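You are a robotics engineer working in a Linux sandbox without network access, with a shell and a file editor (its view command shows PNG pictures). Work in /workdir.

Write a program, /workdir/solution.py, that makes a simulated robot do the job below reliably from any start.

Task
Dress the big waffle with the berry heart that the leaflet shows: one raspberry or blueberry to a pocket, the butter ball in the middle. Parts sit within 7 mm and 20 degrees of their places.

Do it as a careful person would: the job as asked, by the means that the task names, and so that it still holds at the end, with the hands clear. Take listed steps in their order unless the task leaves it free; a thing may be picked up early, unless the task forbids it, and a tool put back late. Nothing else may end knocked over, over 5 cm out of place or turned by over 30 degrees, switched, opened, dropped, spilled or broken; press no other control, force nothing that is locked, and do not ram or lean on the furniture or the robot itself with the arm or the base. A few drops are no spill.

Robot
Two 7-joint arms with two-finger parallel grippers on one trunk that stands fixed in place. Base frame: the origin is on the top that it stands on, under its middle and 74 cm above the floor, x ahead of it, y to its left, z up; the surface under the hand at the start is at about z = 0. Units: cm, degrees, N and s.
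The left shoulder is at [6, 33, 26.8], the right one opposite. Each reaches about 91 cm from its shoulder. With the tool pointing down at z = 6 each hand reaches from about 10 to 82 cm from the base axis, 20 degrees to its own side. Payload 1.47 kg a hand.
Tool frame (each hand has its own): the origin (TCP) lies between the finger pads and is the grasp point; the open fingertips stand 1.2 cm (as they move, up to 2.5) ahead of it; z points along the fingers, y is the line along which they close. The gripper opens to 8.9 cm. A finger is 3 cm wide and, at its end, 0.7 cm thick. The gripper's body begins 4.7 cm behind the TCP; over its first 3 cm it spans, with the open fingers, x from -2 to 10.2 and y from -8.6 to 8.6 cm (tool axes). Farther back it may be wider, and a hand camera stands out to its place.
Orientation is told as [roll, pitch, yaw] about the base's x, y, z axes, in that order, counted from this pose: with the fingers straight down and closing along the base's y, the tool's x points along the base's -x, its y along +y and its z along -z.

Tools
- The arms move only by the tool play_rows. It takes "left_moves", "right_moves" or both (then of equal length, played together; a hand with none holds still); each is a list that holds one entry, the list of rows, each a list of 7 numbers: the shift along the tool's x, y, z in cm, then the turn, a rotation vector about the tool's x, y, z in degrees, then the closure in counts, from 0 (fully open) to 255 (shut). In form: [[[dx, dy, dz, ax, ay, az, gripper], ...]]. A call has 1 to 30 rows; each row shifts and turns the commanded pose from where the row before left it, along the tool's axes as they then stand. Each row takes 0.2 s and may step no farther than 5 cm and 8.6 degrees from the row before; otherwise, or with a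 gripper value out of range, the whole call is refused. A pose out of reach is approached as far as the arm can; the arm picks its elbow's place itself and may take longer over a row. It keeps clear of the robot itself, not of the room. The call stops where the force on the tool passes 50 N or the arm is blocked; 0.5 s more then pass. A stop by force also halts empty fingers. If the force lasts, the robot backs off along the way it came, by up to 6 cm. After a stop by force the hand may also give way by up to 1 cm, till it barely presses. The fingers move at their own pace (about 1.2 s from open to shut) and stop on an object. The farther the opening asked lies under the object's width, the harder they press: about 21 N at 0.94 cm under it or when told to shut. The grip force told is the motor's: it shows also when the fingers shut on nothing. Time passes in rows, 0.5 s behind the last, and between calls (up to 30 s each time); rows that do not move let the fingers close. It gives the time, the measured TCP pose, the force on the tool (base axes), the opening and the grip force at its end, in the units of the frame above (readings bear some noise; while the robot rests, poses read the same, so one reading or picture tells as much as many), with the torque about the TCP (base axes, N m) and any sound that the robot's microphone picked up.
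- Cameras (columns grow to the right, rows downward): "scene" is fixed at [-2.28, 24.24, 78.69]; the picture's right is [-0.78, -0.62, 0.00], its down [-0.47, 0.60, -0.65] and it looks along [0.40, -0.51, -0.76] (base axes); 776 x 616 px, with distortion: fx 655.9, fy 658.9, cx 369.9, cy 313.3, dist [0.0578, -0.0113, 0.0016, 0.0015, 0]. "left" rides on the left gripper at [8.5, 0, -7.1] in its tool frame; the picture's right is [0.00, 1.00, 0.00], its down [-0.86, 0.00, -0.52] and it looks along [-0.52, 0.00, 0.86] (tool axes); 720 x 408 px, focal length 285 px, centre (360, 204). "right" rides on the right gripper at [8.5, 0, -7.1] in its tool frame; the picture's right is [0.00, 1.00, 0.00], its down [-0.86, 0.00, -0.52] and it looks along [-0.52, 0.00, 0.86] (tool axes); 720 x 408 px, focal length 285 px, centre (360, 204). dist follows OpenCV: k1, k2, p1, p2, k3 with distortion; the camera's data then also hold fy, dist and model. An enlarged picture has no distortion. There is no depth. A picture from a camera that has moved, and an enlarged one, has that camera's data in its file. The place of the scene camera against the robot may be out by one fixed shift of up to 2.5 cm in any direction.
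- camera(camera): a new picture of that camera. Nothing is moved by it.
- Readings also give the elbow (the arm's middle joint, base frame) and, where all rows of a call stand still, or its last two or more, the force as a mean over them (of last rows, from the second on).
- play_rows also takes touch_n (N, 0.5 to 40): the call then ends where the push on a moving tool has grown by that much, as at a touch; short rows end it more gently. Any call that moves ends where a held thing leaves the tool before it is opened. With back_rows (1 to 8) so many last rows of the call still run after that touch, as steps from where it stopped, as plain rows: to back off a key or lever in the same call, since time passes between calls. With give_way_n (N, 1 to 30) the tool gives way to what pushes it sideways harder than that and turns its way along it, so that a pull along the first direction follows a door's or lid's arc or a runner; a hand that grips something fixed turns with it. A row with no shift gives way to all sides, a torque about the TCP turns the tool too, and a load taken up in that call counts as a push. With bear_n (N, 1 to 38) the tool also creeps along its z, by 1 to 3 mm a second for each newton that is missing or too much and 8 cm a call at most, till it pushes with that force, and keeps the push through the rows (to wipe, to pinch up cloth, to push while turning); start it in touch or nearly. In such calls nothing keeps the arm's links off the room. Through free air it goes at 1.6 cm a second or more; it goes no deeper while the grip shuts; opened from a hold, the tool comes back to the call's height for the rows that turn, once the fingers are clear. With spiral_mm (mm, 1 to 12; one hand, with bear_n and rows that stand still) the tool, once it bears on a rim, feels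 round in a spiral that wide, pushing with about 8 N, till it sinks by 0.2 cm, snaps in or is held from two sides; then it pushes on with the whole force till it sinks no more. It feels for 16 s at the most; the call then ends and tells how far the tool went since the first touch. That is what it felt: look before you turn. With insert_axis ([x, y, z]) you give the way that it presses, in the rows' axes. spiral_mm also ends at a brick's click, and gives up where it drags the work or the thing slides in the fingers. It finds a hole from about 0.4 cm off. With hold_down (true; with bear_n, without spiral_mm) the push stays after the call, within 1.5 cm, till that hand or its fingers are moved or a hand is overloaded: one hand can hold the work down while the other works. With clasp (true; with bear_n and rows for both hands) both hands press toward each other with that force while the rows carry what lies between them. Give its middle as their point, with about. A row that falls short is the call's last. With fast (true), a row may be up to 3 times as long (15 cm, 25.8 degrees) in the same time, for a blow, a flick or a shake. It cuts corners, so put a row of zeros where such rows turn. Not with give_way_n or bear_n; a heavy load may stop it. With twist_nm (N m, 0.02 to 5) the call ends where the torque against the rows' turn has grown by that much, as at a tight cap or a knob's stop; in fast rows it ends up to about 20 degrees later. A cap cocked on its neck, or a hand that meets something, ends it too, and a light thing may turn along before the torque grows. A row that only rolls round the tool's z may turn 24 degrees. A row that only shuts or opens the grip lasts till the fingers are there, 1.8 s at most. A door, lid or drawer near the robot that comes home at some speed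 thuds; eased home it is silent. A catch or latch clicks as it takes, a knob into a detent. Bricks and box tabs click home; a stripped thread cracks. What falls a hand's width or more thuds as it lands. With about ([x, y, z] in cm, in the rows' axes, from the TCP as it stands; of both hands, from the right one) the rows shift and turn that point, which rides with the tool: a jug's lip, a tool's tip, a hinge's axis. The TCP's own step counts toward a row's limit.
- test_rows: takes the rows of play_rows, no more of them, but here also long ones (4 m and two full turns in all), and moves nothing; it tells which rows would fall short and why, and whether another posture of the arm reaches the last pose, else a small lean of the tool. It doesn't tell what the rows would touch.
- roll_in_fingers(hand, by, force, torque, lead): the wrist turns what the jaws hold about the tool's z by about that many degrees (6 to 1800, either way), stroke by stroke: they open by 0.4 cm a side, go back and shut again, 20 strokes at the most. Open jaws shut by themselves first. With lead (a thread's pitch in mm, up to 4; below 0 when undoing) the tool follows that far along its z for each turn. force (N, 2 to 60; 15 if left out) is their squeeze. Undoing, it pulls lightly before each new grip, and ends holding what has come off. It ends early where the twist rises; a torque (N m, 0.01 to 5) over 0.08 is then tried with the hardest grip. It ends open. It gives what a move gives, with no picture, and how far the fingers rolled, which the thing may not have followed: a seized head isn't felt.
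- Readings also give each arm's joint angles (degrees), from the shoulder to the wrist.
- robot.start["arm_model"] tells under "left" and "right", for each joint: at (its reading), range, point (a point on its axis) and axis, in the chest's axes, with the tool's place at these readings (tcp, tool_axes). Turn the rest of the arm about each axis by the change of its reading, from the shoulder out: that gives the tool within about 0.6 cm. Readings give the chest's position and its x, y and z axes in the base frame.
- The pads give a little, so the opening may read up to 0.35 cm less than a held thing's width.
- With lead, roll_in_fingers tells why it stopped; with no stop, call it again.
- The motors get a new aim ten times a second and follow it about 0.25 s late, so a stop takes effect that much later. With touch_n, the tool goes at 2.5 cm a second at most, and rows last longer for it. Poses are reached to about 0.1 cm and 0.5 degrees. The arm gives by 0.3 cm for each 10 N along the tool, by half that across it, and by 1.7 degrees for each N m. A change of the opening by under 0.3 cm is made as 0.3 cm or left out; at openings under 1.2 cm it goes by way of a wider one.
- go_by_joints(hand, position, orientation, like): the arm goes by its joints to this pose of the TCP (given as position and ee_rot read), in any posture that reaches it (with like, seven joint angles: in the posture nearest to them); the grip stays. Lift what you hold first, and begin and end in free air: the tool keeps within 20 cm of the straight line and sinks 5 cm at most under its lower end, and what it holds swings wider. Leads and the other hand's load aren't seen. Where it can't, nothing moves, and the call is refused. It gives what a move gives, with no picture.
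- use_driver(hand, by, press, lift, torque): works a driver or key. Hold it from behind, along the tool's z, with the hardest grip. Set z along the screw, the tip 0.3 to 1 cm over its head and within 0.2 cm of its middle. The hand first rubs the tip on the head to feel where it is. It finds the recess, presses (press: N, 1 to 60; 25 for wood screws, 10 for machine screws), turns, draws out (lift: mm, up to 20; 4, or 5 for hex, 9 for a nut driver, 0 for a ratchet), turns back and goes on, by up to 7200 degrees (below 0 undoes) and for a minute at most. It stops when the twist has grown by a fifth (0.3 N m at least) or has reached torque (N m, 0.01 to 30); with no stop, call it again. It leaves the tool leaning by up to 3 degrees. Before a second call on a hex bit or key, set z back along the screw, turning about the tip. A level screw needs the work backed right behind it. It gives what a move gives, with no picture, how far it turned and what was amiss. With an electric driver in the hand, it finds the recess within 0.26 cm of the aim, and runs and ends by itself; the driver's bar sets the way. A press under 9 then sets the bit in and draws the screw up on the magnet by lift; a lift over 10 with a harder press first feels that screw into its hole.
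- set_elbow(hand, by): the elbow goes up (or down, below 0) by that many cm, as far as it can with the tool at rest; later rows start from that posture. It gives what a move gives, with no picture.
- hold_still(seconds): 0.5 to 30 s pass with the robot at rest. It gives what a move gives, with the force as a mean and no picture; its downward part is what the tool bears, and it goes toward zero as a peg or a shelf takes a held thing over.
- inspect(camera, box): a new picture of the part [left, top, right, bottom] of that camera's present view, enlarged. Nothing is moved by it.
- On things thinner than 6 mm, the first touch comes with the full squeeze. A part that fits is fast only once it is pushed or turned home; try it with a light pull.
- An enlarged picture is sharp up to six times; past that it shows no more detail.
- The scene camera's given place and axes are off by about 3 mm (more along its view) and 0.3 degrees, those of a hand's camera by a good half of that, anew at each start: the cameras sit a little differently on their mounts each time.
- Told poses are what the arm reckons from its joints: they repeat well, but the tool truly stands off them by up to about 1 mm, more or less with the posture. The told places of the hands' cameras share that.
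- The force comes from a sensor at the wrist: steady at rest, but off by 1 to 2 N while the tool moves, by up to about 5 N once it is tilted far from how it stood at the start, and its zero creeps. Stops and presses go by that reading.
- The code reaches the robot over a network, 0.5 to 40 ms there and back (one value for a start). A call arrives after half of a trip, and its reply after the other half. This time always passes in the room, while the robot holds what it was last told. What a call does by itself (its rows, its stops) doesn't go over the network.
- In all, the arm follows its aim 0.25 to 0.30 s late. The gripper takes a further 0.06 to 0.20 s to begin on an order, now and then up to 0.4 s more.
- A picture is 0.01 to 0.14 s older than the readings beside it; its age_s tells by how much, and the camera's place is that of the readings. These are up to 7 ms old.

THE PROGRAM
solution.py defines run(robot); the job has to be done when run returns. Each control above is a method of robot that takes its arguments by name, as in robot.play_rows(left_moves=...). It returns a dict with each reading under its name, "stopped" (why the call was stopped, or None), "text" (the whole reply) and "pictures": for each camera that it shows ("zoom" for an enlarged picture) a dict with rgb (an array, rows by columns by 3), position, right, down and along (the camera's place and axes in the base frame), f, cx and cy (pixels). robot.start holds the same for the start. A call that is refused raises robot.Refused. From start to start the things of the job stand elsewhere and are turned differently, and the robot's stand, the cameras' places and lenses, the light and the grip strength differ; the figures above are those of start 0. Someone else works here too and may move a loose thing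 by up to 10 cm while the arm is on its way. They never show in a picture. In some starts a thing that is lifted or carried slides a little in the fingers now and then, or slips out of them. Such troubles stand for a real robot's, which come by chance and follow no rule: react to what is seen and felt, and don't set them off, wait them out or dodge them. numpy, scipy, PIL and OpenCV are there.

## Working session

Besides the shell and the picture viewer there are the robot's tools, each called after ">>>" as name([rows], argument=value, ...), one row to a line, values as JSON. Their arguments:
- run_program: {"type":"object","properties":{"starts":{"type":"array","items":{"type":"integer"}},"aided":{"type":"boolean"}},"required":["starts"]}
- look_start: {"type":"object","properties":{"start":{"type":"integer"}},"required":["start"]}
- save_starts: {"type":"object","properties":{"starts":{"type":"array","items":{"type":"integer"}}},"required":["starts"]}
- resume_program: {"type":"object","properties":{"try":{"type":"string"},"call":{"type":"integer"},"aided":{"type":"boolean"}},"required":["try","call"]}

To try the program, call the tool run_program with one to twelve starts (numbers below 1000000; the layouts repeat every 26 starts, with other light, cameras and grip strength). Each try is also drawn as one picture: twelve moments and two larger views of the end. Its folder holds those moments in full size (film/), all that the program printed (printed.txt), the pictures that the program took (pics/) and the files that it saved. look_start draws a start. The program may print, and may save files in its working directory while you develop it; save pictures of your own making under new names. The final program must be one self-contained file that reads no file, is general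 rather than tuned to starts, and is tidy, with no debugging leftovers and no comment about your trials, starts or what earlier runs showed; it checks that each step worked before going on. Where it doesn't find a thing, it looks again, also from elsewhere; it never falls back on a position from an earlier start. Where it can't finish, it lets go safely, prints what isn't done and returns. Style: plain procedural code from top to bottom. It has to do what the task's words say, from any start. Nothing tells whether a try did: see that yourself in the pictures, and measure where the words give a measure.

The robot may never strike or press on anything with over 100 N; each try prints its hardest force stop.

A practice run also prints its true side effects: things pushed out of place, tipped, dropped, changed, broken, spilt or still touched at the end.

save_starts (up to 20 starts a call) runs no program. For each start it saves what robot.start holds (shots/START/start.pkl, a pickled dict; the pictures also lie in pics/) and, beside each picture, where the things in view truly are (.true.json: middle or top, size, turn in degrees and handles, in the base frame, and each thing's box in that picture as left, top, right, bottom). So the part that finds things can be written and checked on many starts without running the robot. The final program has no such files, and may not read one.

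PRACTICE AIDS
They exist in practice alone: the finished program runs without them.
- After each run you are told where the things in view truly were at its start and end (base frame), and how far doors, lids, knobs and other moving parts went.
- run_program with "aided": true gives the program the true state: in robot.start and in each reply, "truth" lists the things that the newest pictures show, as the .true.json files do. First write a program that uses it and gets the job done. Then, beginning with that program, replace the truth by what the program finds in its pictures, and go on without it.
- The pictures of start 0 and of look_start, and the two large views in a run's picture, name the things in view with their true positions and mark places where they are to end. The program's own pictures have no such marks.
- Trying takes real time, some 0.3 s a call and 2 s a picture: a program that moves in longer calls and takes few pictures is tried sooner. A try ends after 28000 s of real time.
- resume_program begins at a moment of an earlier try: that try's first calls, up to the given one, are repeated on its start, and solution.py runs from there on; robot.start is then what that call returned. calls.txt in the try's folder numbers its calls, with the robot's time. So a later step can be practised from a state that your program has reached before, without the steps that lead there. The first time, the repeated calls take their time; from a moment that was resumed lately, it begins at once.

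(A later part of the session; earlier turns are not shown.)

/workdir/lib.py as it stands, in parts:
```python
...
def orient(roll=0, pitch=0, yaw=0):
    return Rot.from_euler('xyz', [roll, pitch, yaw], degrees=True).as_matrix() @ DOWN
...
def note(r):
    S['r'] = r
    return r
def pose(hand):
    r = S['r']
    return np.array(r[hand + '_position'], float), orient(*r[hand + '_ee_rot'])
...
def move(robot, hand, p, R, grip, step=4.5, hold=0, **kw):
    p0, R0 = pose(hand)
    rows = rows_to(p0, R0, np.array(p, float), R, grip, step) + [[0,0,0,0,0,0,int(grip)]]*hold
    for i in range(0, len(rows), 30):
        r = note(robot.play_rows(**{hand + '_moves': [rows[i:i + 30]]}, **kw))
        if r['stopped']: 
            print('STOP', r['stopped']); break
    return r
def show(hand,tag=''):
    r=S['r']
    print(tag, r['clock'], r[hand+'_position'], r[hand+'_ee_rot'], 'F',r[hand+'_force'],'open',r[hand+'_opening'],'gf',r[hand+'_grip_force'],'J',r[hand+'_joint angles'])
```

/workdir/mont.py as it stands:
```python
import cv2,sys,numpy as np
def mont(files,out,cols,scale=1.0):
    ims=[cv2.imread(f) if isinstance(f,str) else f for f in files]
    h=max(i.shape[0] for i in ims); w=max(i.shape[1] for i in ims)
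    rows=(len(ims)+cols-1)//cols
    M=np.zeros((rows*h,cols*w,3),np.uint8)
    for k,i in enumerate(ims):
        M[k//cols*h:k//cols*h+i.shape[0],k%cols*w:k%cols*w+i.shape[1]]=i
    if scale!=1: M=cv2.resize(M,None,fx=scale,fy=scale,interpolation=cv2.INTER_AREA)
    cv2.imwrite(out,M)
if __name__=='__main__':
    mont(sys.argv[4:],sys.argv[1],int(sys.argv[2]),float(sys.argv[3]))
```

View /workdir/v/a.png

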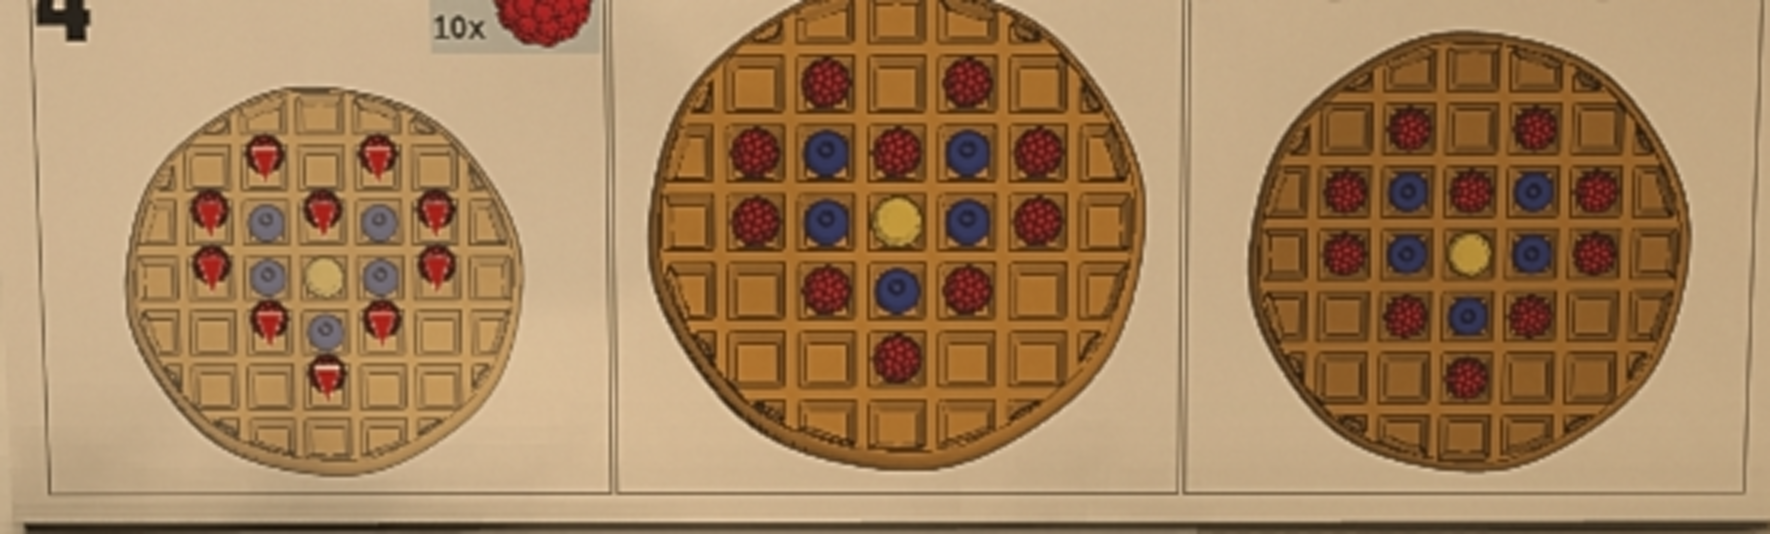

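View /workdir/v/b.png

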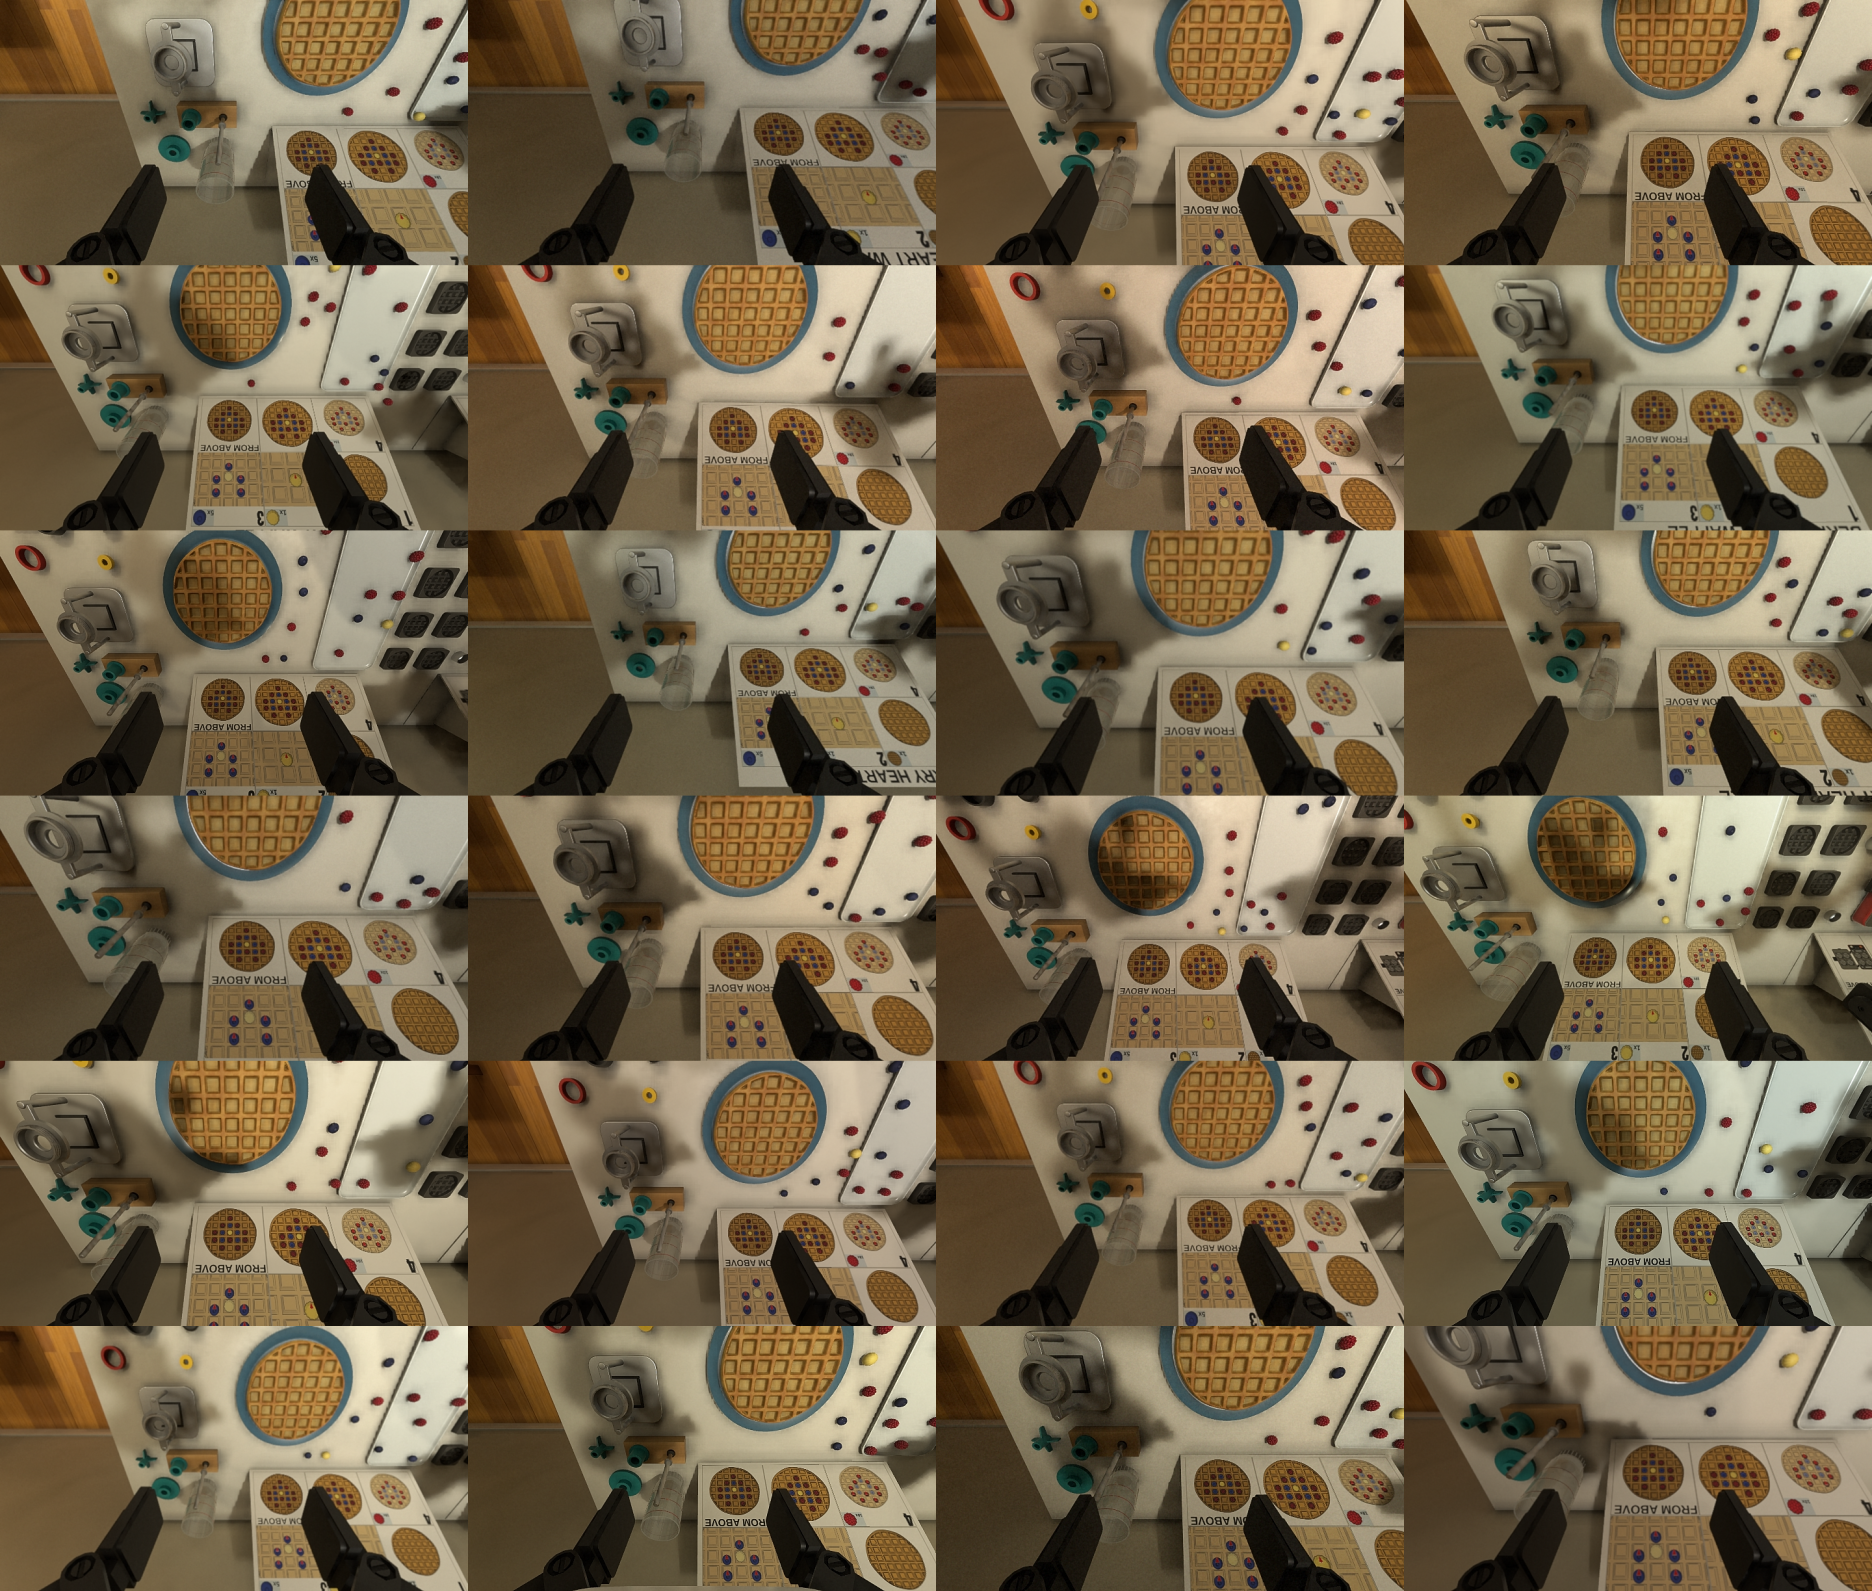

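```bash
cd /workdir; cat lib.py > solution.py; cat >> solution.py <<'E'
def grip(robot,hand,g,n=1):
    return note(robot.play_rows(**{hand+'_moves':[[[0,0,0,0,0,0,int(g)]]*n]}))
def tr(r,p):
    T=r.get('truth',[])
    t=min(T,key=lambda t:np.hypot(t['centre'][0]-p[0],t['centre'][1]-p[1]))
    return t['name'],t['centre'],t['yaw'],t['tilt'],t['size']
def run(robot):
    note(robot.start)
    H='right'
    r=move(robot,'left',[35,25,32],orient(),0)
    r=move(robot,H,[23,-39,20],orient(0,0,0),0); show(H)
    r=move(robot,H,[36,-39,14],orient(0,0,0),0); show(H)
    robot.camera(camera=H)
    r=move(robot,H,[36,-39,18],orient(0,15,0),0); show(H)
    robot.camera(camera=H)
    r=move(robot,H,[25,-24,14],orient(0,0,0),0); show(H)
    for g in [50,100,130,150,170,180,190,200,210,220,230,255,200,190,180,170]:
        grip(robot,H,g); show(H,f'g{g}')
        if g in (150,200,255): robot.camera(camera=H)
    for g in (150,200):
        move(robot,H,[25,-25,4],orient(),g,hold=2); show(H)
        move(robot,H,[25,-25,1.5],orient(),g,step=0.15,touch_n=2); show(H,f'touch{g}')
        move(robot,H,[25,-25,6],orient(),g)
    for p,z in (([30.2,-24.3],0),([41.4,-25.2],0),([50.1,-8.4],0.4)):
        move(robot,H,[*pose(H)[0][:2],10],orient(),150)
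        move(robot,H,[*p,10],orient(),150,hold=1); robot.camera(camera=H)
        move(robot,H,[*p,3.2+z],orient(),150,hold=1); robot.camera(camera=H)
        for g in (180,190,200,210):
            grip(robot,H,g,3); show(H,f'g{g}')
        r=robot.camera(camera=H); print(tr(r,p))
        move(robot,H,[*p,8],orient(),g,hold=1); show(H,'lifted')
        r=robot.camera(camera=H); print(tr(r,p))
        move(robot,H,[*p,3.25+z],orient(),g,hold=1); show(H,'down')
        grip(robot,H,170,3)
        r=robot.camera(camera=H); print(tr(r,p))
    move(robot,H,[*pose(H)[0][:2],15],orient(),150)
E
```

```text
(no output)
```

>>> run_program(starts=[0], aided=true)

```text
start 0: the program ran to its end; ended at 101 s after 83 calls; force stops 0; side effects: none; picture: runs/005_start0/film.png
truly, at the start (base frame, cm): raspberry middle [30.7, -9.3, 1.4], turned -169.0 degrees; raspberry middle [36.4, -7.5, 1.4], turned 130.0 degrees; raspberry middle [43.9, -12.8, 1.4], turned -148.0 degrees; blueberry middle [47.8, -25.8, 0.8], turned 51.0 degrees; raspberry middle [19.2, -30.5, 1.0], turned 38.0 degrees; blueberry middle [11.4, -0.7, 0.8], turned 92.0 degrees; raspberry middle [37.4, -25.5, 1.0], turned 162.0 degrees; raspberry middle [50.5, -31.7, 1.0], turned 103.0 degrees; blueberry middle [30.1, -15.8, 1.2], turned 19.0 degrees; butter ball middle [50.1, -8.4, 1.3], turned 136.0 degrees; blueberry middle [41.4, -25.2, 0.8], turned 12.0 degrees; raspberry middle [26.2, -17.5, 1.4], turned 85.0 degrees; raspberry middle [16.9, -9.0, 1.0], turned 85.0 degrees; blueberry middle [40.3, -12.3, 1.2], turned -44.0 degrees; raspberry middle [30.2, -24.3, 1.0], turned 12.0 degrees; raspberry middle [50.5, -12.8, 1.4], turned -162.0 degrees
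truly, at the end (base frame, cm): raspberry middle [30.7, -9.3, 1.4], turned -169.0 degrees; raspberry middle [36.4, -7.5, 1.4], turned 130.0 degrees; raspberry middle [43.9, -12.8, 1.4], turned -148.0 degrees; blueberry middle [47.8, -25.8, 0.8], turned 51.0 degrees; raspberry middle [19.2, -30.5, 1.0], turned 38.0 degrees; blueberry middle [11.4, -0.7, 0.8], turned 92.0 degrees; raspberry middle [37.4, -25.5, 1.0], turned 162.0 degrees; raspberry middle [50.5, -31.7, 1.0], turned 103.0 degrees; blueberry middle [30.1, -15.8, 1.2], turned 19.0 degrees; butter ball middle [50.2, -8.4, 1.3], turned 137.0 degrees; blueberry middle [41.3, -25.2, 0.8], turned 12.0 degrees; raspberry middle [26.2, -17.5, 1.4], turned 85.0 degrees; raspberry middle [16.9, -9.0, 1.0], turned 85.0 degrees; blueberry middle [40.3, -12.3, 1.2], turned -44.0 degrees; raspberry middle [30.2, -24.3, 1.0], turned 11.0 degrees; raspberry middle [50.5, -12.8, 1.4], turned -162.0 degrees
f 2.7 J [-24.4, -21.3, 55.3, 169.7, 38.9, 28.3, 174.0]
('raspberry', [30.2, -24.2, 1.0], 11.0, 0, [1.9, 1.8, 2.0])
lifted 71.8 [30.24, -24.34, 8.01] [-0.1, -0.1, 0.0] F [-0.3, 0.1, -0.5] open 1.75 gf 2.3 J [-24.2, -39.2, 52.6, 167.5, 42.7, 47.5, 169.2]
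('raspberry', [30.2, -24.3, 5.8], 12.0, 0, [1.9, 1.8, 2.0])
down 73.3 [30.18, -24.27, 3.23] [-0.1, 0.0, 0.1] F [0.2, 0.1, 0.0] open 1.75 gf 2.1 J [-26.0, -22.0, 57.3, 169.5, 40.5, 28.9, 172.5]
('raspberry', [30.2, -24.3, 1.0], 11.0, 0, [1.9, 1.8, 2.0])
g180 79.8 [41.42, -25.18, 3.2] [-0.1, -0.1, 0.0] F [-0.4, -0.2, 0.1] open 2.61 gf 0.0 J [-84.7, -24.7, 103.0, 148.2, 45.5, 34.6, 159.6]
g190 81.0 [41.42, -25.18, 3.2] [-0.1, -0.1, 0.0] F [-0.7, 0.1, -0.2] open 2.31 gf 0.1 J [-84.8, -24.7, 103.0, 148.2, 45.5, 34.6, 159.6]
g200 82.1 [41.42, -25.18, 3.19] [-0.1, -0.1, 0.0] F [-0.5, -0.3, -0.1] open 1.91 gf 0.0 J [-84.8, -24.7, 103.0, 148.2, 45.5, 34.6, 159.6]
g210 83.7 [41.42, -25.18, 3.19] [-0.1, -0.1, 0.0] F [-0.4, -0.2, -0.1] open 1.68 gf 0.5 J [-84.8, -24.7, 103.1, 148.2, 45.5, 34.6, 159.6]
('blueberry', [41.4, -25.2, 0.8], 12.0, 0, [1.7, 1.6, 1.5])
lifted 84.9 [41.37, -25.16, 8.0] [-0.1, -0.1, 0.0] F [-0.2, -0.3, -0.2] open 1.55 gf 0.0 J [-67.8, -28.9, 82.8, 147.5, 42.6, 45.0, 161.1]
('blueberry', [41.4, -25.2, 5.6], 12.0, 0, [1.7, 1.6, 1.5])
down 86.1 [41.32, -25.18, 3.2] [0.2, 0.2, 0.0] F [-0.5, -0.3, -0.4] open 1.55 gf 0.4 J [-84.3, -25.9, 102.4, 148.0, 47.3, 35.9, 158.1]
('blueberry', [41.3, -25.2, 0.8], 12.0, 0, [1.7, 1.6, 1.5])
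g180 93.1 [50.06, -8.42, 3.59] [0.0, 0.1, 0.0] F [-0.3, -0.3, -0.1] open 2.57 gf 0.1 J [-90.6, -50.9, 112.8, 116.1, 58.8, 56.9, 171.0]
g190 94.2 [50.06, -8.42, 3.59] [0.0, 0.1, 0.0] F [-0.4, -0.1, 0.2] open 2.28 gf 0.0 J [-90.6, -50.9, 112.8, 116.1, 58.8, 56.9, 171.0]
g200 95.4 [50.06, -8.42, 3.58] [0.0, 0.1, 0.0] F [-0.4, -0.2, -0.2] open 1.88 gf 0.0 J [-90.6, -50.9, 112.9, 116.1, 58.8, 56.9, 171.0]
g210 96.5 [50.08, -8.43, 3.69] [0.1, 0.1, 0.0] F [-0.3, -0.3, 0.1] open 1.82 gf 3.5 J [-90.5, -50.9, 112.7, 116.1, 58.7, 57.0, 171.0]
('butter ball', [50.1, -8.4, 1.3], 136.0, 0, [1.9, 1.8, 1.8])
lifted 97.5 [50.09, -8.39, 7.96] [0.1, 0.1, 0.1] F [-0.4, -0.3, 0.0] open 1.82 gf 3.9 J [-87.6, -47.1, 107.7, 115.7, 53.5, 60.4, 173.7]
('butter ball', [50.1, -8.4, 5.6], 136.0, 0, [1.9, 1.8, 1.8])
down 98.5 [50.16, -8.39, 3.65] [0.0, 0.1, 0.0] F [0.0, -0.3, 0.9] open 1.82 gf 3.5 J [-90.9, -50.8, 113.1, 115.9, 58.5, 56.8, 171.2]
('butter ball', [50.2, -8.4, 1.3], 137.0, 0, [1.9, 1.8, 1.8])
```

```bash
cd /workdir; cut -c1-150 runs/005_start0/printed.txt | head -42; P=runs/005_start0/pics; ls $P/*.png | tr '\n' ' '; python3 mont.py v/a.png 3 0.9 $(ls $P/*right.png | tail -n +2 | head -15)
```

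```text
 4.6 [23.03, -38.98, 19.96] [0.0, -0.1, 0.0] F [-0.2, -0.1, -0.4] open 8.88 gf 0.0 J [-49.8, -71.8, 23.4, 165.8, 22.3, 84.9, 135.7]
 6.0 [35.96, -38.97, 14.04] [0.1, 0.3, 0.0] F [-0.1, 0.0, 0.0] open 8.88 gf 0.1 J [-59.4, -36.5, 48.1, 154.9, 32.1, 56.4, 143.0]
 7.0 [35.97, -39.01, 17.97] [0.0, 14.8, -0.1] F [-0.3, 0.2, 0.2] open 8.88 gf 0.0 J [-67.9, -29.0, 53.4, 139.8, 18.3, 74.0, 151.6]
 8.6 [24.97, -24.09, 13.98] [-0.4, 0.0, 0.2] F [0.1, -0.3, -0.4] open 8.88 gf 0.1 J [-24.0, -74.3, 48.7, 168.4, 46.5, 82.0, 164.6]
g50 9.9 [24.99, -24.07, 14.01] [-0.3, 0.1, 0.2] F [-0.1, -0.2, -0.1] open 7.19 gf 0.0 J [-24.1, -74.1, 48.6, 168.3, 46.5, 82.0, 164.6]
g100 11.1 [24.99, -24.07, 14.01] [-0.3, 0.1, 0.2] F [-0.3, 0.0, 0.0] open 5.41 gf 0.1 J [-24.1, -74.1, 48.6, 168.3, 46.5, 82.0, 164.6]
g130 12.2 [24.99, -24.07, 14.0] [-0.3, 0.1, 0.2] F [-0.1, 0.1, -0.3] open 4.39 gf 0.1 J [-24.1, -74.1, 48.6, 168.3, 46.5, 82.0, 164.6]
g150 13.2 [24.99, -24.07, 14.0] [-0.3, 0.1, 0.2] F [-0.1, -0.2, 0.0] open 3.7 gf 0.1 J [-24.1, -74.1, 48.7, 168.3, 46.5, 82.0, 164.6]
g170 14.1 [24.99, -24.07, 13.99] [-0.3, 0.1, 0.2] F [-0.4, -0.2, 0.0] open 3.0 gf 0.0 J [-24.1, -74.1, 48.7, 168.3, 46.5, 82.0, 164.6]
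g180 15.4 [24.99, -24.07, 13.99] [-0.3, 0.1, 0.2] F [-0.3, -0.2, -0.3] open 2.61 gf 0.1 J [-24.1, -74.1, 48.7, 168.3, 46.5, 82.0, 164.6]
g190 16.7 [24.99, -24.07, 13.98] [-0.3, 0.1, 0.2] F [0.0, -0.2, -0.4] open 2.28 gf 0.1 J [-24.1, -74.1, 48.7, 168.3, 46.5, 82.0, 164.6]
g200 17.4 [24.98, -24.07, 14.07] [-0.3, 0.1, 0.2] F [0.0, 0.0, 0.0] open 1.88 gf 0.0 J [-24.2, -74.2, 48.5, 168.2, 46.3, 82.1, 164.6]
g210 18.7 [24.97, -24.07, 13.95] [-0.3, 0.1, 0.2] F [0.0, -0.2, -0.1] open 1.55 gf 0.0 J [-24.1, -74.1, 48.7, 168.3, 46.5, 82.0, 164.6]
g220 20.0 [24.98, -24.07, 14.05] [-0.3, 0.1, 0.2] F [0.0, 0.0, -0.1] open 1.16 gf 0.1 J [-24.2, -74.1, 48.5, 168.2, 46.3, 82.1, 164.6]
g230 21.2 [24.98, -24.07, 14.04] [-0.3, 0.1, 0.2] F [-0.2, -0.1, -0.3] open 0.89 gf 0.0 J [-24.2, -74.1, 48.5, 168.2, 46.3, 82.1, 164.6]
g255 22.2 [24.98, -24.07, 14.04] [-0.3, 0.1, 0.2] F [-0.3, 0.0, -0.3] open 0.0 gf 16.7 J [-24.2, -74.1, 48.5, 168.2, 46.3, 82.1, 164.6]
g200 23.6 [24.98, -24.07, 14.03] [-0.3, 0.1, 0.2] F [-0.3, 0.2, -0.2] open 1.88 gf 0.0 J [-24.2, -74.1, 48.5, 168.2, 46.4, 82.1, 164.6]
g190 24.8 [24.98, -24.08, 14.03] [-0.3, 0.1, 0.2] F [-0.1, 0.3, -0.3] open 2.28 gf 0.1 J [-24.1, -74.1, 48.5, 168.2, 46.4, 82.1, 164.6]
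g180 26.1 [24.98, -24.08, 14.02] [-0.3, 0.1, 0.2] F [0.0, 0.0, -0.1] open 2.61 gf 0.1 J [-24.1, -74.1, 48.5, 168.2, 46.4, 82.1, 164.6]
g170 27.4 [24.98, -24.08, 14.02] [-0.3, 0.1, 0.2] F [-0.1, -0.1, -0.4] open 3.0 gf 0.0 J [-24.1, -74.1, 48.5, 168.2, 46.4, 82.1, 164.6]
 28.7 [24.98, -24.15, 12.2] [-0.1, -0.2, 0.1] F [-0.4, -0.1, 0.0] open 3.7 gf 0.1 J [-23.0, -73.1, 51.7, 170.5, 49.9, 78.9, 164.4]
touch150 45.0 [24.95, -24.31, 10.64] [-0.1, -0.2, 0.1] F [-0.3, -0.3, 0.1] open 3.7 gf 0.1 J [-9.0, -59.0, 41.8, 174.1, 39.6, 63.3, 175.3]
 47.0 [24.95, -24.31, 10.63] [-0.1, -0.2, 0.1] F [-0.5, 0.0, 0.1] open 1.88 gf 0.1 J [-9.0, -59.0, 41.8, 174.1, 39.6, 63.3, 175.3]
touch200 61.0 [24.95, -24.31, 10.63] [-0.1, -0.2, 0.1] F [-0.4, -0.2, 0.1] open 1.88 gf 0.1 J [-9.0, -59.0, 41.8, 174.1, 39.6, 63.3, 175.3]
g180 67.3 [30.17, -24.24, 3.25] [0.0, -0.1, -0.3] F [-0.1, -0.1, -0.2] open 2.61 gf 0.1 J [-24.3, -21.4, 55.3, 169.7, 38.9, 28.4, 174.0]
g190 68.4 [30.17, -24.24, 3.25] [0.0, -0.1, -0.3] F [-0.3, -0.1, -0.1] open 2.28 gf 0.0 J [-24.3, -21.3, 55.3, 169.7, 38.9, 28.3, 174.0]
g200 69.5 [30.17, -24.24, 3.24] [0.0, -0.1, -0.3] F [-0.3, -0.2, 0.0] open 1.88 gf 0.0 J [-24.3, -21.3, 55.3, 169.7, 38.9, 28.3, 174.0]
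g210 70.7 [30.17, -24.24, 3.24] [0.0, -0.1, -0.3] F [-0.4, -0.2, -0.1] open 1.75 gf 2.7 J [-24.4, -21.3, 55.3, 169.7, 38.9, 28.3, 174.0]
('raspberry', [30.2, -24.2, 1.0], 11.0, 0, [1.9, 1.8, 2.0])
lifted 71.8 [30.24, -24.34, 8.01] [-0.1, -0.1, 0.0] F [-0.3, 0.1, -0.5] open 1.75 gf 2.3 J [-24.2, -39.2, 52.6, 167.5, 42.7, 47.5, 169.2]
('raspberry', [30.2, -24.3, 5.8], 12.0, 0, [1.9, 1.8, 2.0])
down 73.3 [30.18, -24.27, 3.23] [-0.1, 0.0, 0.1] F [0.2, 0.1, 0.0] open 1.75 gf 2.1 J [-26.0, -22.0, 57.3, 169.5, 40.5, 28.9, 172.5]
('raspberry', [30.2, -24.3, 1.0], 11.0, 0, [1.9, 1.8, 2.0])
g180 79.8 [41.42, -25.18, 3.2] [-0.1, -0.1, 0.0] F [-0.4, -0.2, 0.1] open 2.61 gf 0.0 J [-84.7, -24.7, 103.0, 148.2, 45.5, 34.6, 159.6]
g190 81.0 [41.42, -25.18, 3.2] [-0.1, -0.1, 0.0] F [-0.7, 0.1, -0.2] open 2.31 gf 0.1 J [-84.8, -24.7, 103.0, 148.2, 45.5, 34.6, 159.6]
g200 82.1 [41.42, -25.18, 3.19] [-0.1, -0.1, 0.0] F [-0.5, -0.3, -0.1] open 1.91 gf 0.0 J [-84.8, -24.7, 103.0, 148.2, 45.5, 34.6, 159.6]
g210 83.7 [41.42, -25.18, 3.19] [-0.1, -0.1, 0.0] F [-0.4, -0.2, -0.1] open 1.68 gf 0.5 J [-84.8, -24.7, 103.1, 148.2, 45.5, 34.6, 159.6]
('blueberry', [41.4, -25.2, 0.8], 12.0, 0, [1.7, 1.6, 1.5])
lifted 84.9 [41.37, -25.16, 8.0] [-0.1, -0.1, 0.0] F [-0.2, -0.3, -0.2] open 1.55 gf 0.0 J [-67.8, -28.9, 82.8, 147.5, 42.6, 45.0, 161.1]
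('blueberry', [41.4, -25.2, 5.6], 12.0, 0, [1.7, 1.6, 1.5])
down 86.1 [41.32, -25.18, 3.2] [0.2, 0.2, 0.0] F [-0.5, -0.3, -0.4] open 1.55 gf 0.4 J [-84.3, -25.9, 102.4, 148.0, 47.3, 35.9, 158.1]
('blueberry', [41.3, -25.2, 0.8], 12.0, 0, [1.7, 1.6, 1.5])
runs/005_start0/pics/000_left.png runs/005_start0/pics/000_right.png runs/005_start0/pics/000_scene.png runs/005_start0/pics/005_right.png runs/005_start0/pics/007_right.png runs/005_start0/pics/014_right.png runs/005_start0/pics/020_right.png runs/005_start0/pics/026_right.png runs/005_start0/pics/028_right.png runs/005_start0/pics/049_right.png runs/005_start0/pics/052_right.png runs/005_start0/pics/057_right.png runs/005_start0/pics/060_right.png runs/005_start0/pics/063_right.png runs/005_start0/pics/067_right.png runs/005_start0/pics/069_right.png runs/005_start0/pics/075_right.png runs/005_start0/pics/077_right.png runs/005_start0/pics/080_right.png runs/005_start0/pics/084_right.png runs/005_start0/pics/086_right.png runs/005_start0/pics/092_right.png runs/005_start0/pics/094_right.png runs/005_start0/pics/097_right.png 
```

View /workdir/v/a.png

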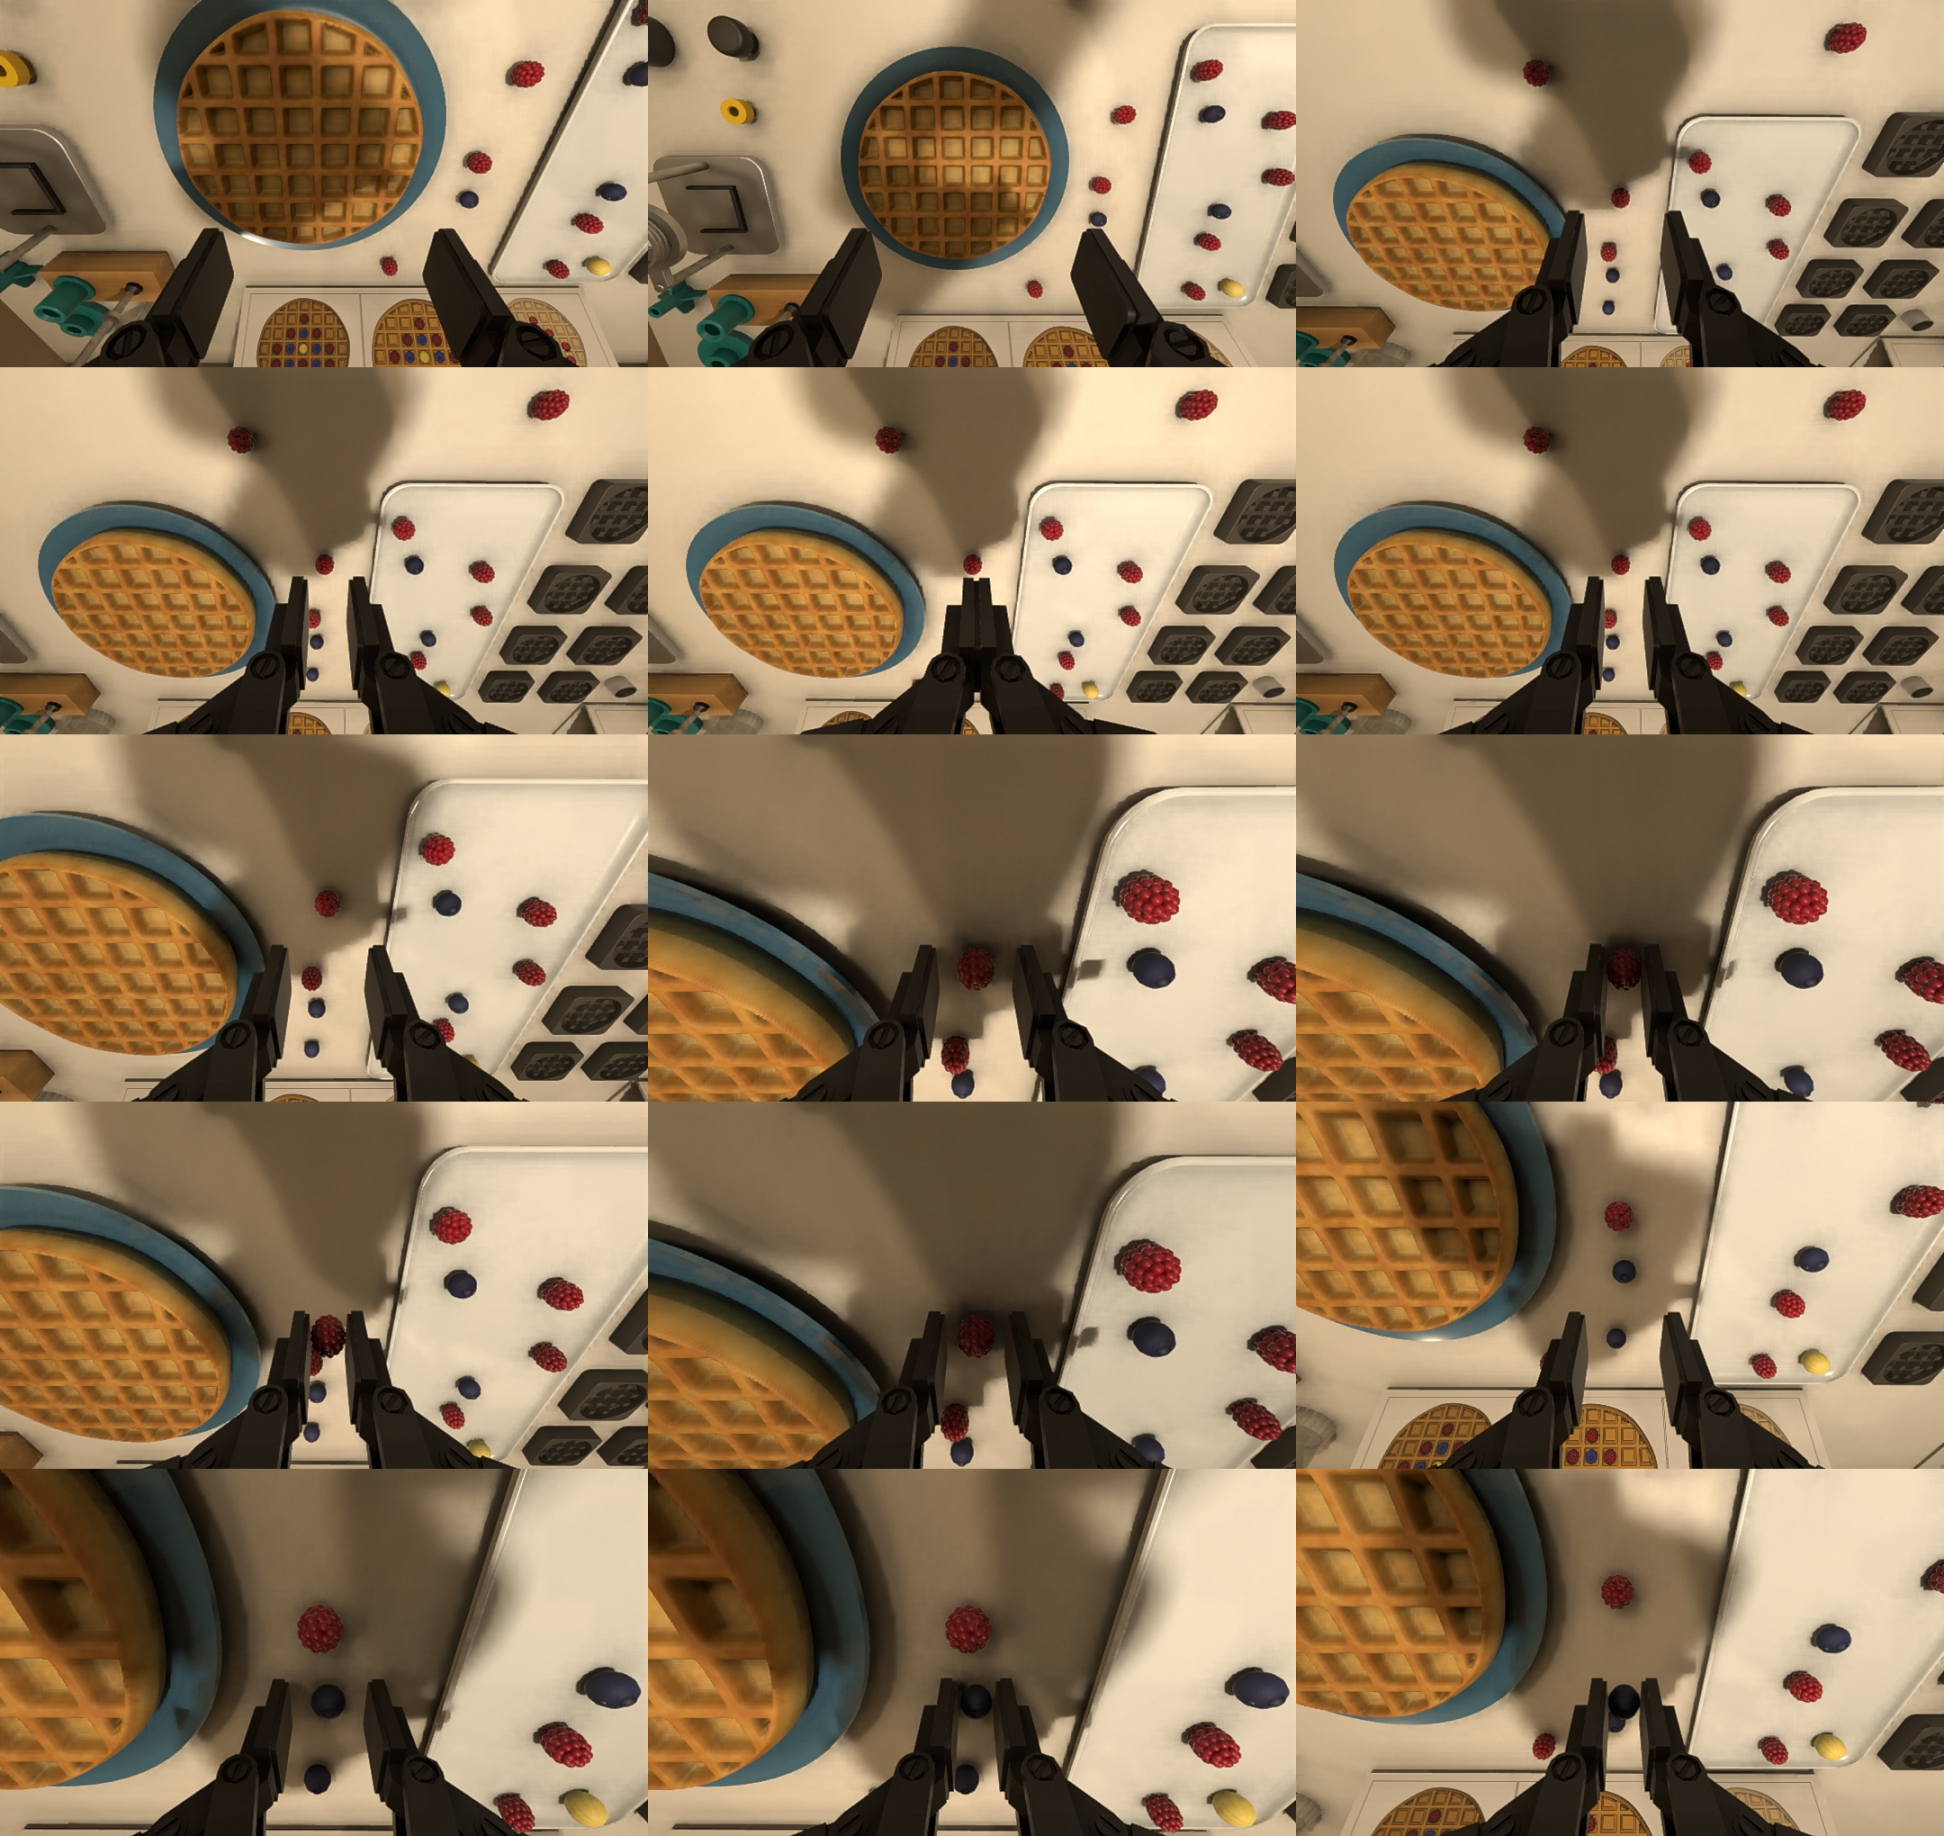

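```bash
cd /workdir; cat lib.py > solution.py; cat >> solution.py <<'E'
import time
def longrows(hand,poses,g=170):
    p0,R0=pose(hand); rows=[]
    for p,R in poses:
        p=np.array(p,float)
        rows.append([*map(float,R0.T@(p-p0)),*map(float,Rot.from_matrix(R0.T@R).as_rotvec(degrees=True)),g])
        p0,R0=p,R
    return rows
def test(robot,hand,poses):
    t=time.time()
    r=robot.test_rows(**{hand+'_moves':[longrows(hand,poses)]})
    return r,time.time()-t
def run(robot):
    note(robot.start)
    H='right'
    r=move(robot,'left',[35,25,32],orient(),0)
    r=move(robot,H,[35,-15,20],orient(0,0,0),170); show(H)
    print(r['text'])
    r,t=test(robot,H,[([25,-25,12],orient()),([25,-25,3],orient())]); print({k:v for k,v in r.items()},t)
    for p in ([11.4,-0.7],[7,5],[2,-12],[4,-16],[10,19],[15,-31],[19,-30],[11,-25]):
        for yaw in (0,60,120,180,-60,-120):
            r,t=test(robot,H,[([*p,12],orient(0,0,yaw)),([*p,3],orient(0,0,yaw))]); print(p,yaw,r['text'],round(t,2))
    r=move(robot,H,[30,-5,25],orient(0,50,0),0); show(H)
    robot.camera(camera=H)
    r=move(robot,'left',[35,20,30],orient(0,55,30),0); show('left')
    robot.camera(camera='left')
    robot.camera(camera='scene')
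E
```

```text
(no output)
```

>>> run_program(starts=[0])

```text
start 0: the program ran to its end; ended at 11 s after 56 calls; force stops 0; side effects: none; picture: runs/006_start0/film.png
truly, at the start (base frame, cm): raspberry middle [30.7, -9.3, 1.4], turned -169.0 degrees; raspberry middle [36.4, -7.5, 1.4], turned 130.0 degrees; raspberry middle [43.9, -12.8, 1.4], turned -148.0 degrees; blueberry middle [47.8, -25.8, 0.8], turned 51.0 degrees; raspberry middle [19.2, -30.5, 1.0], turned 38.0 degrees; blueberry middle [11.4, -0.7, 0.8], turned 92.0 degrees; raspberry middle [37.4, -25.5, 1.0], turned 162.0 degrees; raspberry middle [50.5, -31.7, 1.0], turned 103.0 degrees; blueberry middle [30.1, -15.8, 1.2], turned 19.0 degrees; butter ball middle [50.1, -8.4, 1.3], turned 136.0 degrees; blueberry middle [41.4, -25.2, 0.8], turned 12.0 degrees; raspberry middle [26.2, -17.5, 1.4], turned 85.0 degrees; raspberry middle [16.9, -9.0, 1.0], turned 85.0 degrees; blueberry middle [40.3, -12.3, 1.2], turned -44.0 degrees; raspberry middle [30.2, -24.3, 1.0], turned 12.0 degrees; raspberry middle [50.5, -12.8, 1.4], turned -162.0 degrees
truly, at the end (base frame, cm): raspberry middle [30.7, -9.3, 1.4], turned -169.0 degrees; raspberry middle [36.4, -7.5, 1.4], turned 130.0 degrees; raspberry middle [43.9, -12.8, 1.4], turned -148.0 degrees; blueberry middle [47.8, -25.8, 0.8], turned 51.0 degrees; raspberry middle [19.2, -30.5, 1.0], turned 38.0 degrees; blueberry middle [11.4, -0.7, 0.8], turned 92.0 degrees; raspberry middle [37.4, -25.5, 1.0], turned 162.0 degrees; raspberry middle [50.5, -31.7, 1.0], turned 103.0 degrees; blueberry middle [30.1, -15.8, 1.2], turned 19.0 degrees; butter ball middle [50.1, -8.4, 1.3], turned 136.0 degrees; blueberry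 middle [41.4, -25.2, 0.8], turned 12.0 degrees; raspberry middle [26.2, -17.5, 1.4], turned 85.0 degrees; raspberry middle [16.9, -9.0, 1.0], turned 85.0 degrees; blueberry middle [40.3, -12.3, 1.2], turned -44.0 degrees; raspberry middle [30.2, -24.3, 1.0], turned 12.0 degrees; raspberry middle [50.5, -12.8, 1.4], turned -162.0 degrees
: the arm would meet the robot's body; short by 4.0 cm and 11.0 degrees; another posture of the arm reaches the last pose) 0.13
[19, -30] 120 right hand would fall short: row 1, 2 (row 1: the arm would meet the robot's body; short by 2.1 cm and 11.0 degrees; no clear posture reaches the last pose from here; it does with the tool turned by [-29.0, 8.0, 0.0] degrees about the base axes) 0.15
[19, -30] 180 right hand would fall short: row 1, 2 (row 1: the arm would meet the robot's body; short by 21.6 cm and 167.0 degrees; another posture of the arm reaches the last pose) 0.19
[19, -30] -60 right hand would fall short: row 1, 2 (row 1: the arm would meet the robot's body; short by 12.3 cm and 32.0 degrees; no clear posture reaches the last pose from here; it does with the tool turned by [-15.0, 26.0, 0.0] degrees about the base axes) 0.12
[19, -30] -120 right hand would fall short: row 1, 2 (row 1: the arm would meet the robot's body; short by 20.5 cm and 105.0 degrees; another posture of the arm reaches the last pose) 0.15
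[11, -25] 0 right hand would fall short: row 1, 2 (row 1: the arm would meet the robot's body; short by 13.9 cm and 0.0 degrees; no clear posture reaches the last pose from here) 0.14
[11, -25] 60 right hand would fall short: row 1, 2 (row 1: the arm would meet the robot's body; short by 11.4 cm and 25.0 degrees; no clear posture reaches the last pose from here) 0.14
[11, -25] 120 right hand would fall short: row 1, 2 (row 1: the arm would meet the robot's body; short by 5.7 cm and 25.0 degrees; no clear posture reaches the last pose from here) 0.15
[11, -25] 180 right hand would fall short: row 1, 2 (row 1: the arm would meet the robot's body; short by 25.2 cm and 167.0 degrees; no clear posture reaches the last pose from here) 0.19
[11, -25] -60 right hand would fall short: row 1, 2 (row 1: the arm would meet the robot's body; short by 20.0 cm and 44.0 degrees; no clear posture reaches the last pose from here) 0.14
[11, -25] -120 right hand would fall short: row 1, 2 (row 1: the arm would meet the robot's body; short by 23.7 cm and 105.0 degrees; no clear posture reaches the last pose from here; it does with the tool turned by [-29.0, -8.0, 0.0] degrees about the base axes) 0.17
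 7.7 [29.98, -5.09, 25.04] [0.1, 49.6, 0.3] F [-0.4, -0.1, -0.1] open 8.88 gf 0.1 J [-85.3, -57.7, 85.5, 97.8, 52.3, 139.0, 173.2]
 10.7 [34.94, 20.05, 29.95] [-0.4, 54.9, 29.7] F [-0.5, 0.1, 0.4] open 8.88 gf 0.1 J [27.7, 3.1, -26.8, 110.4, 28.9, 114.9, -149.2]
```

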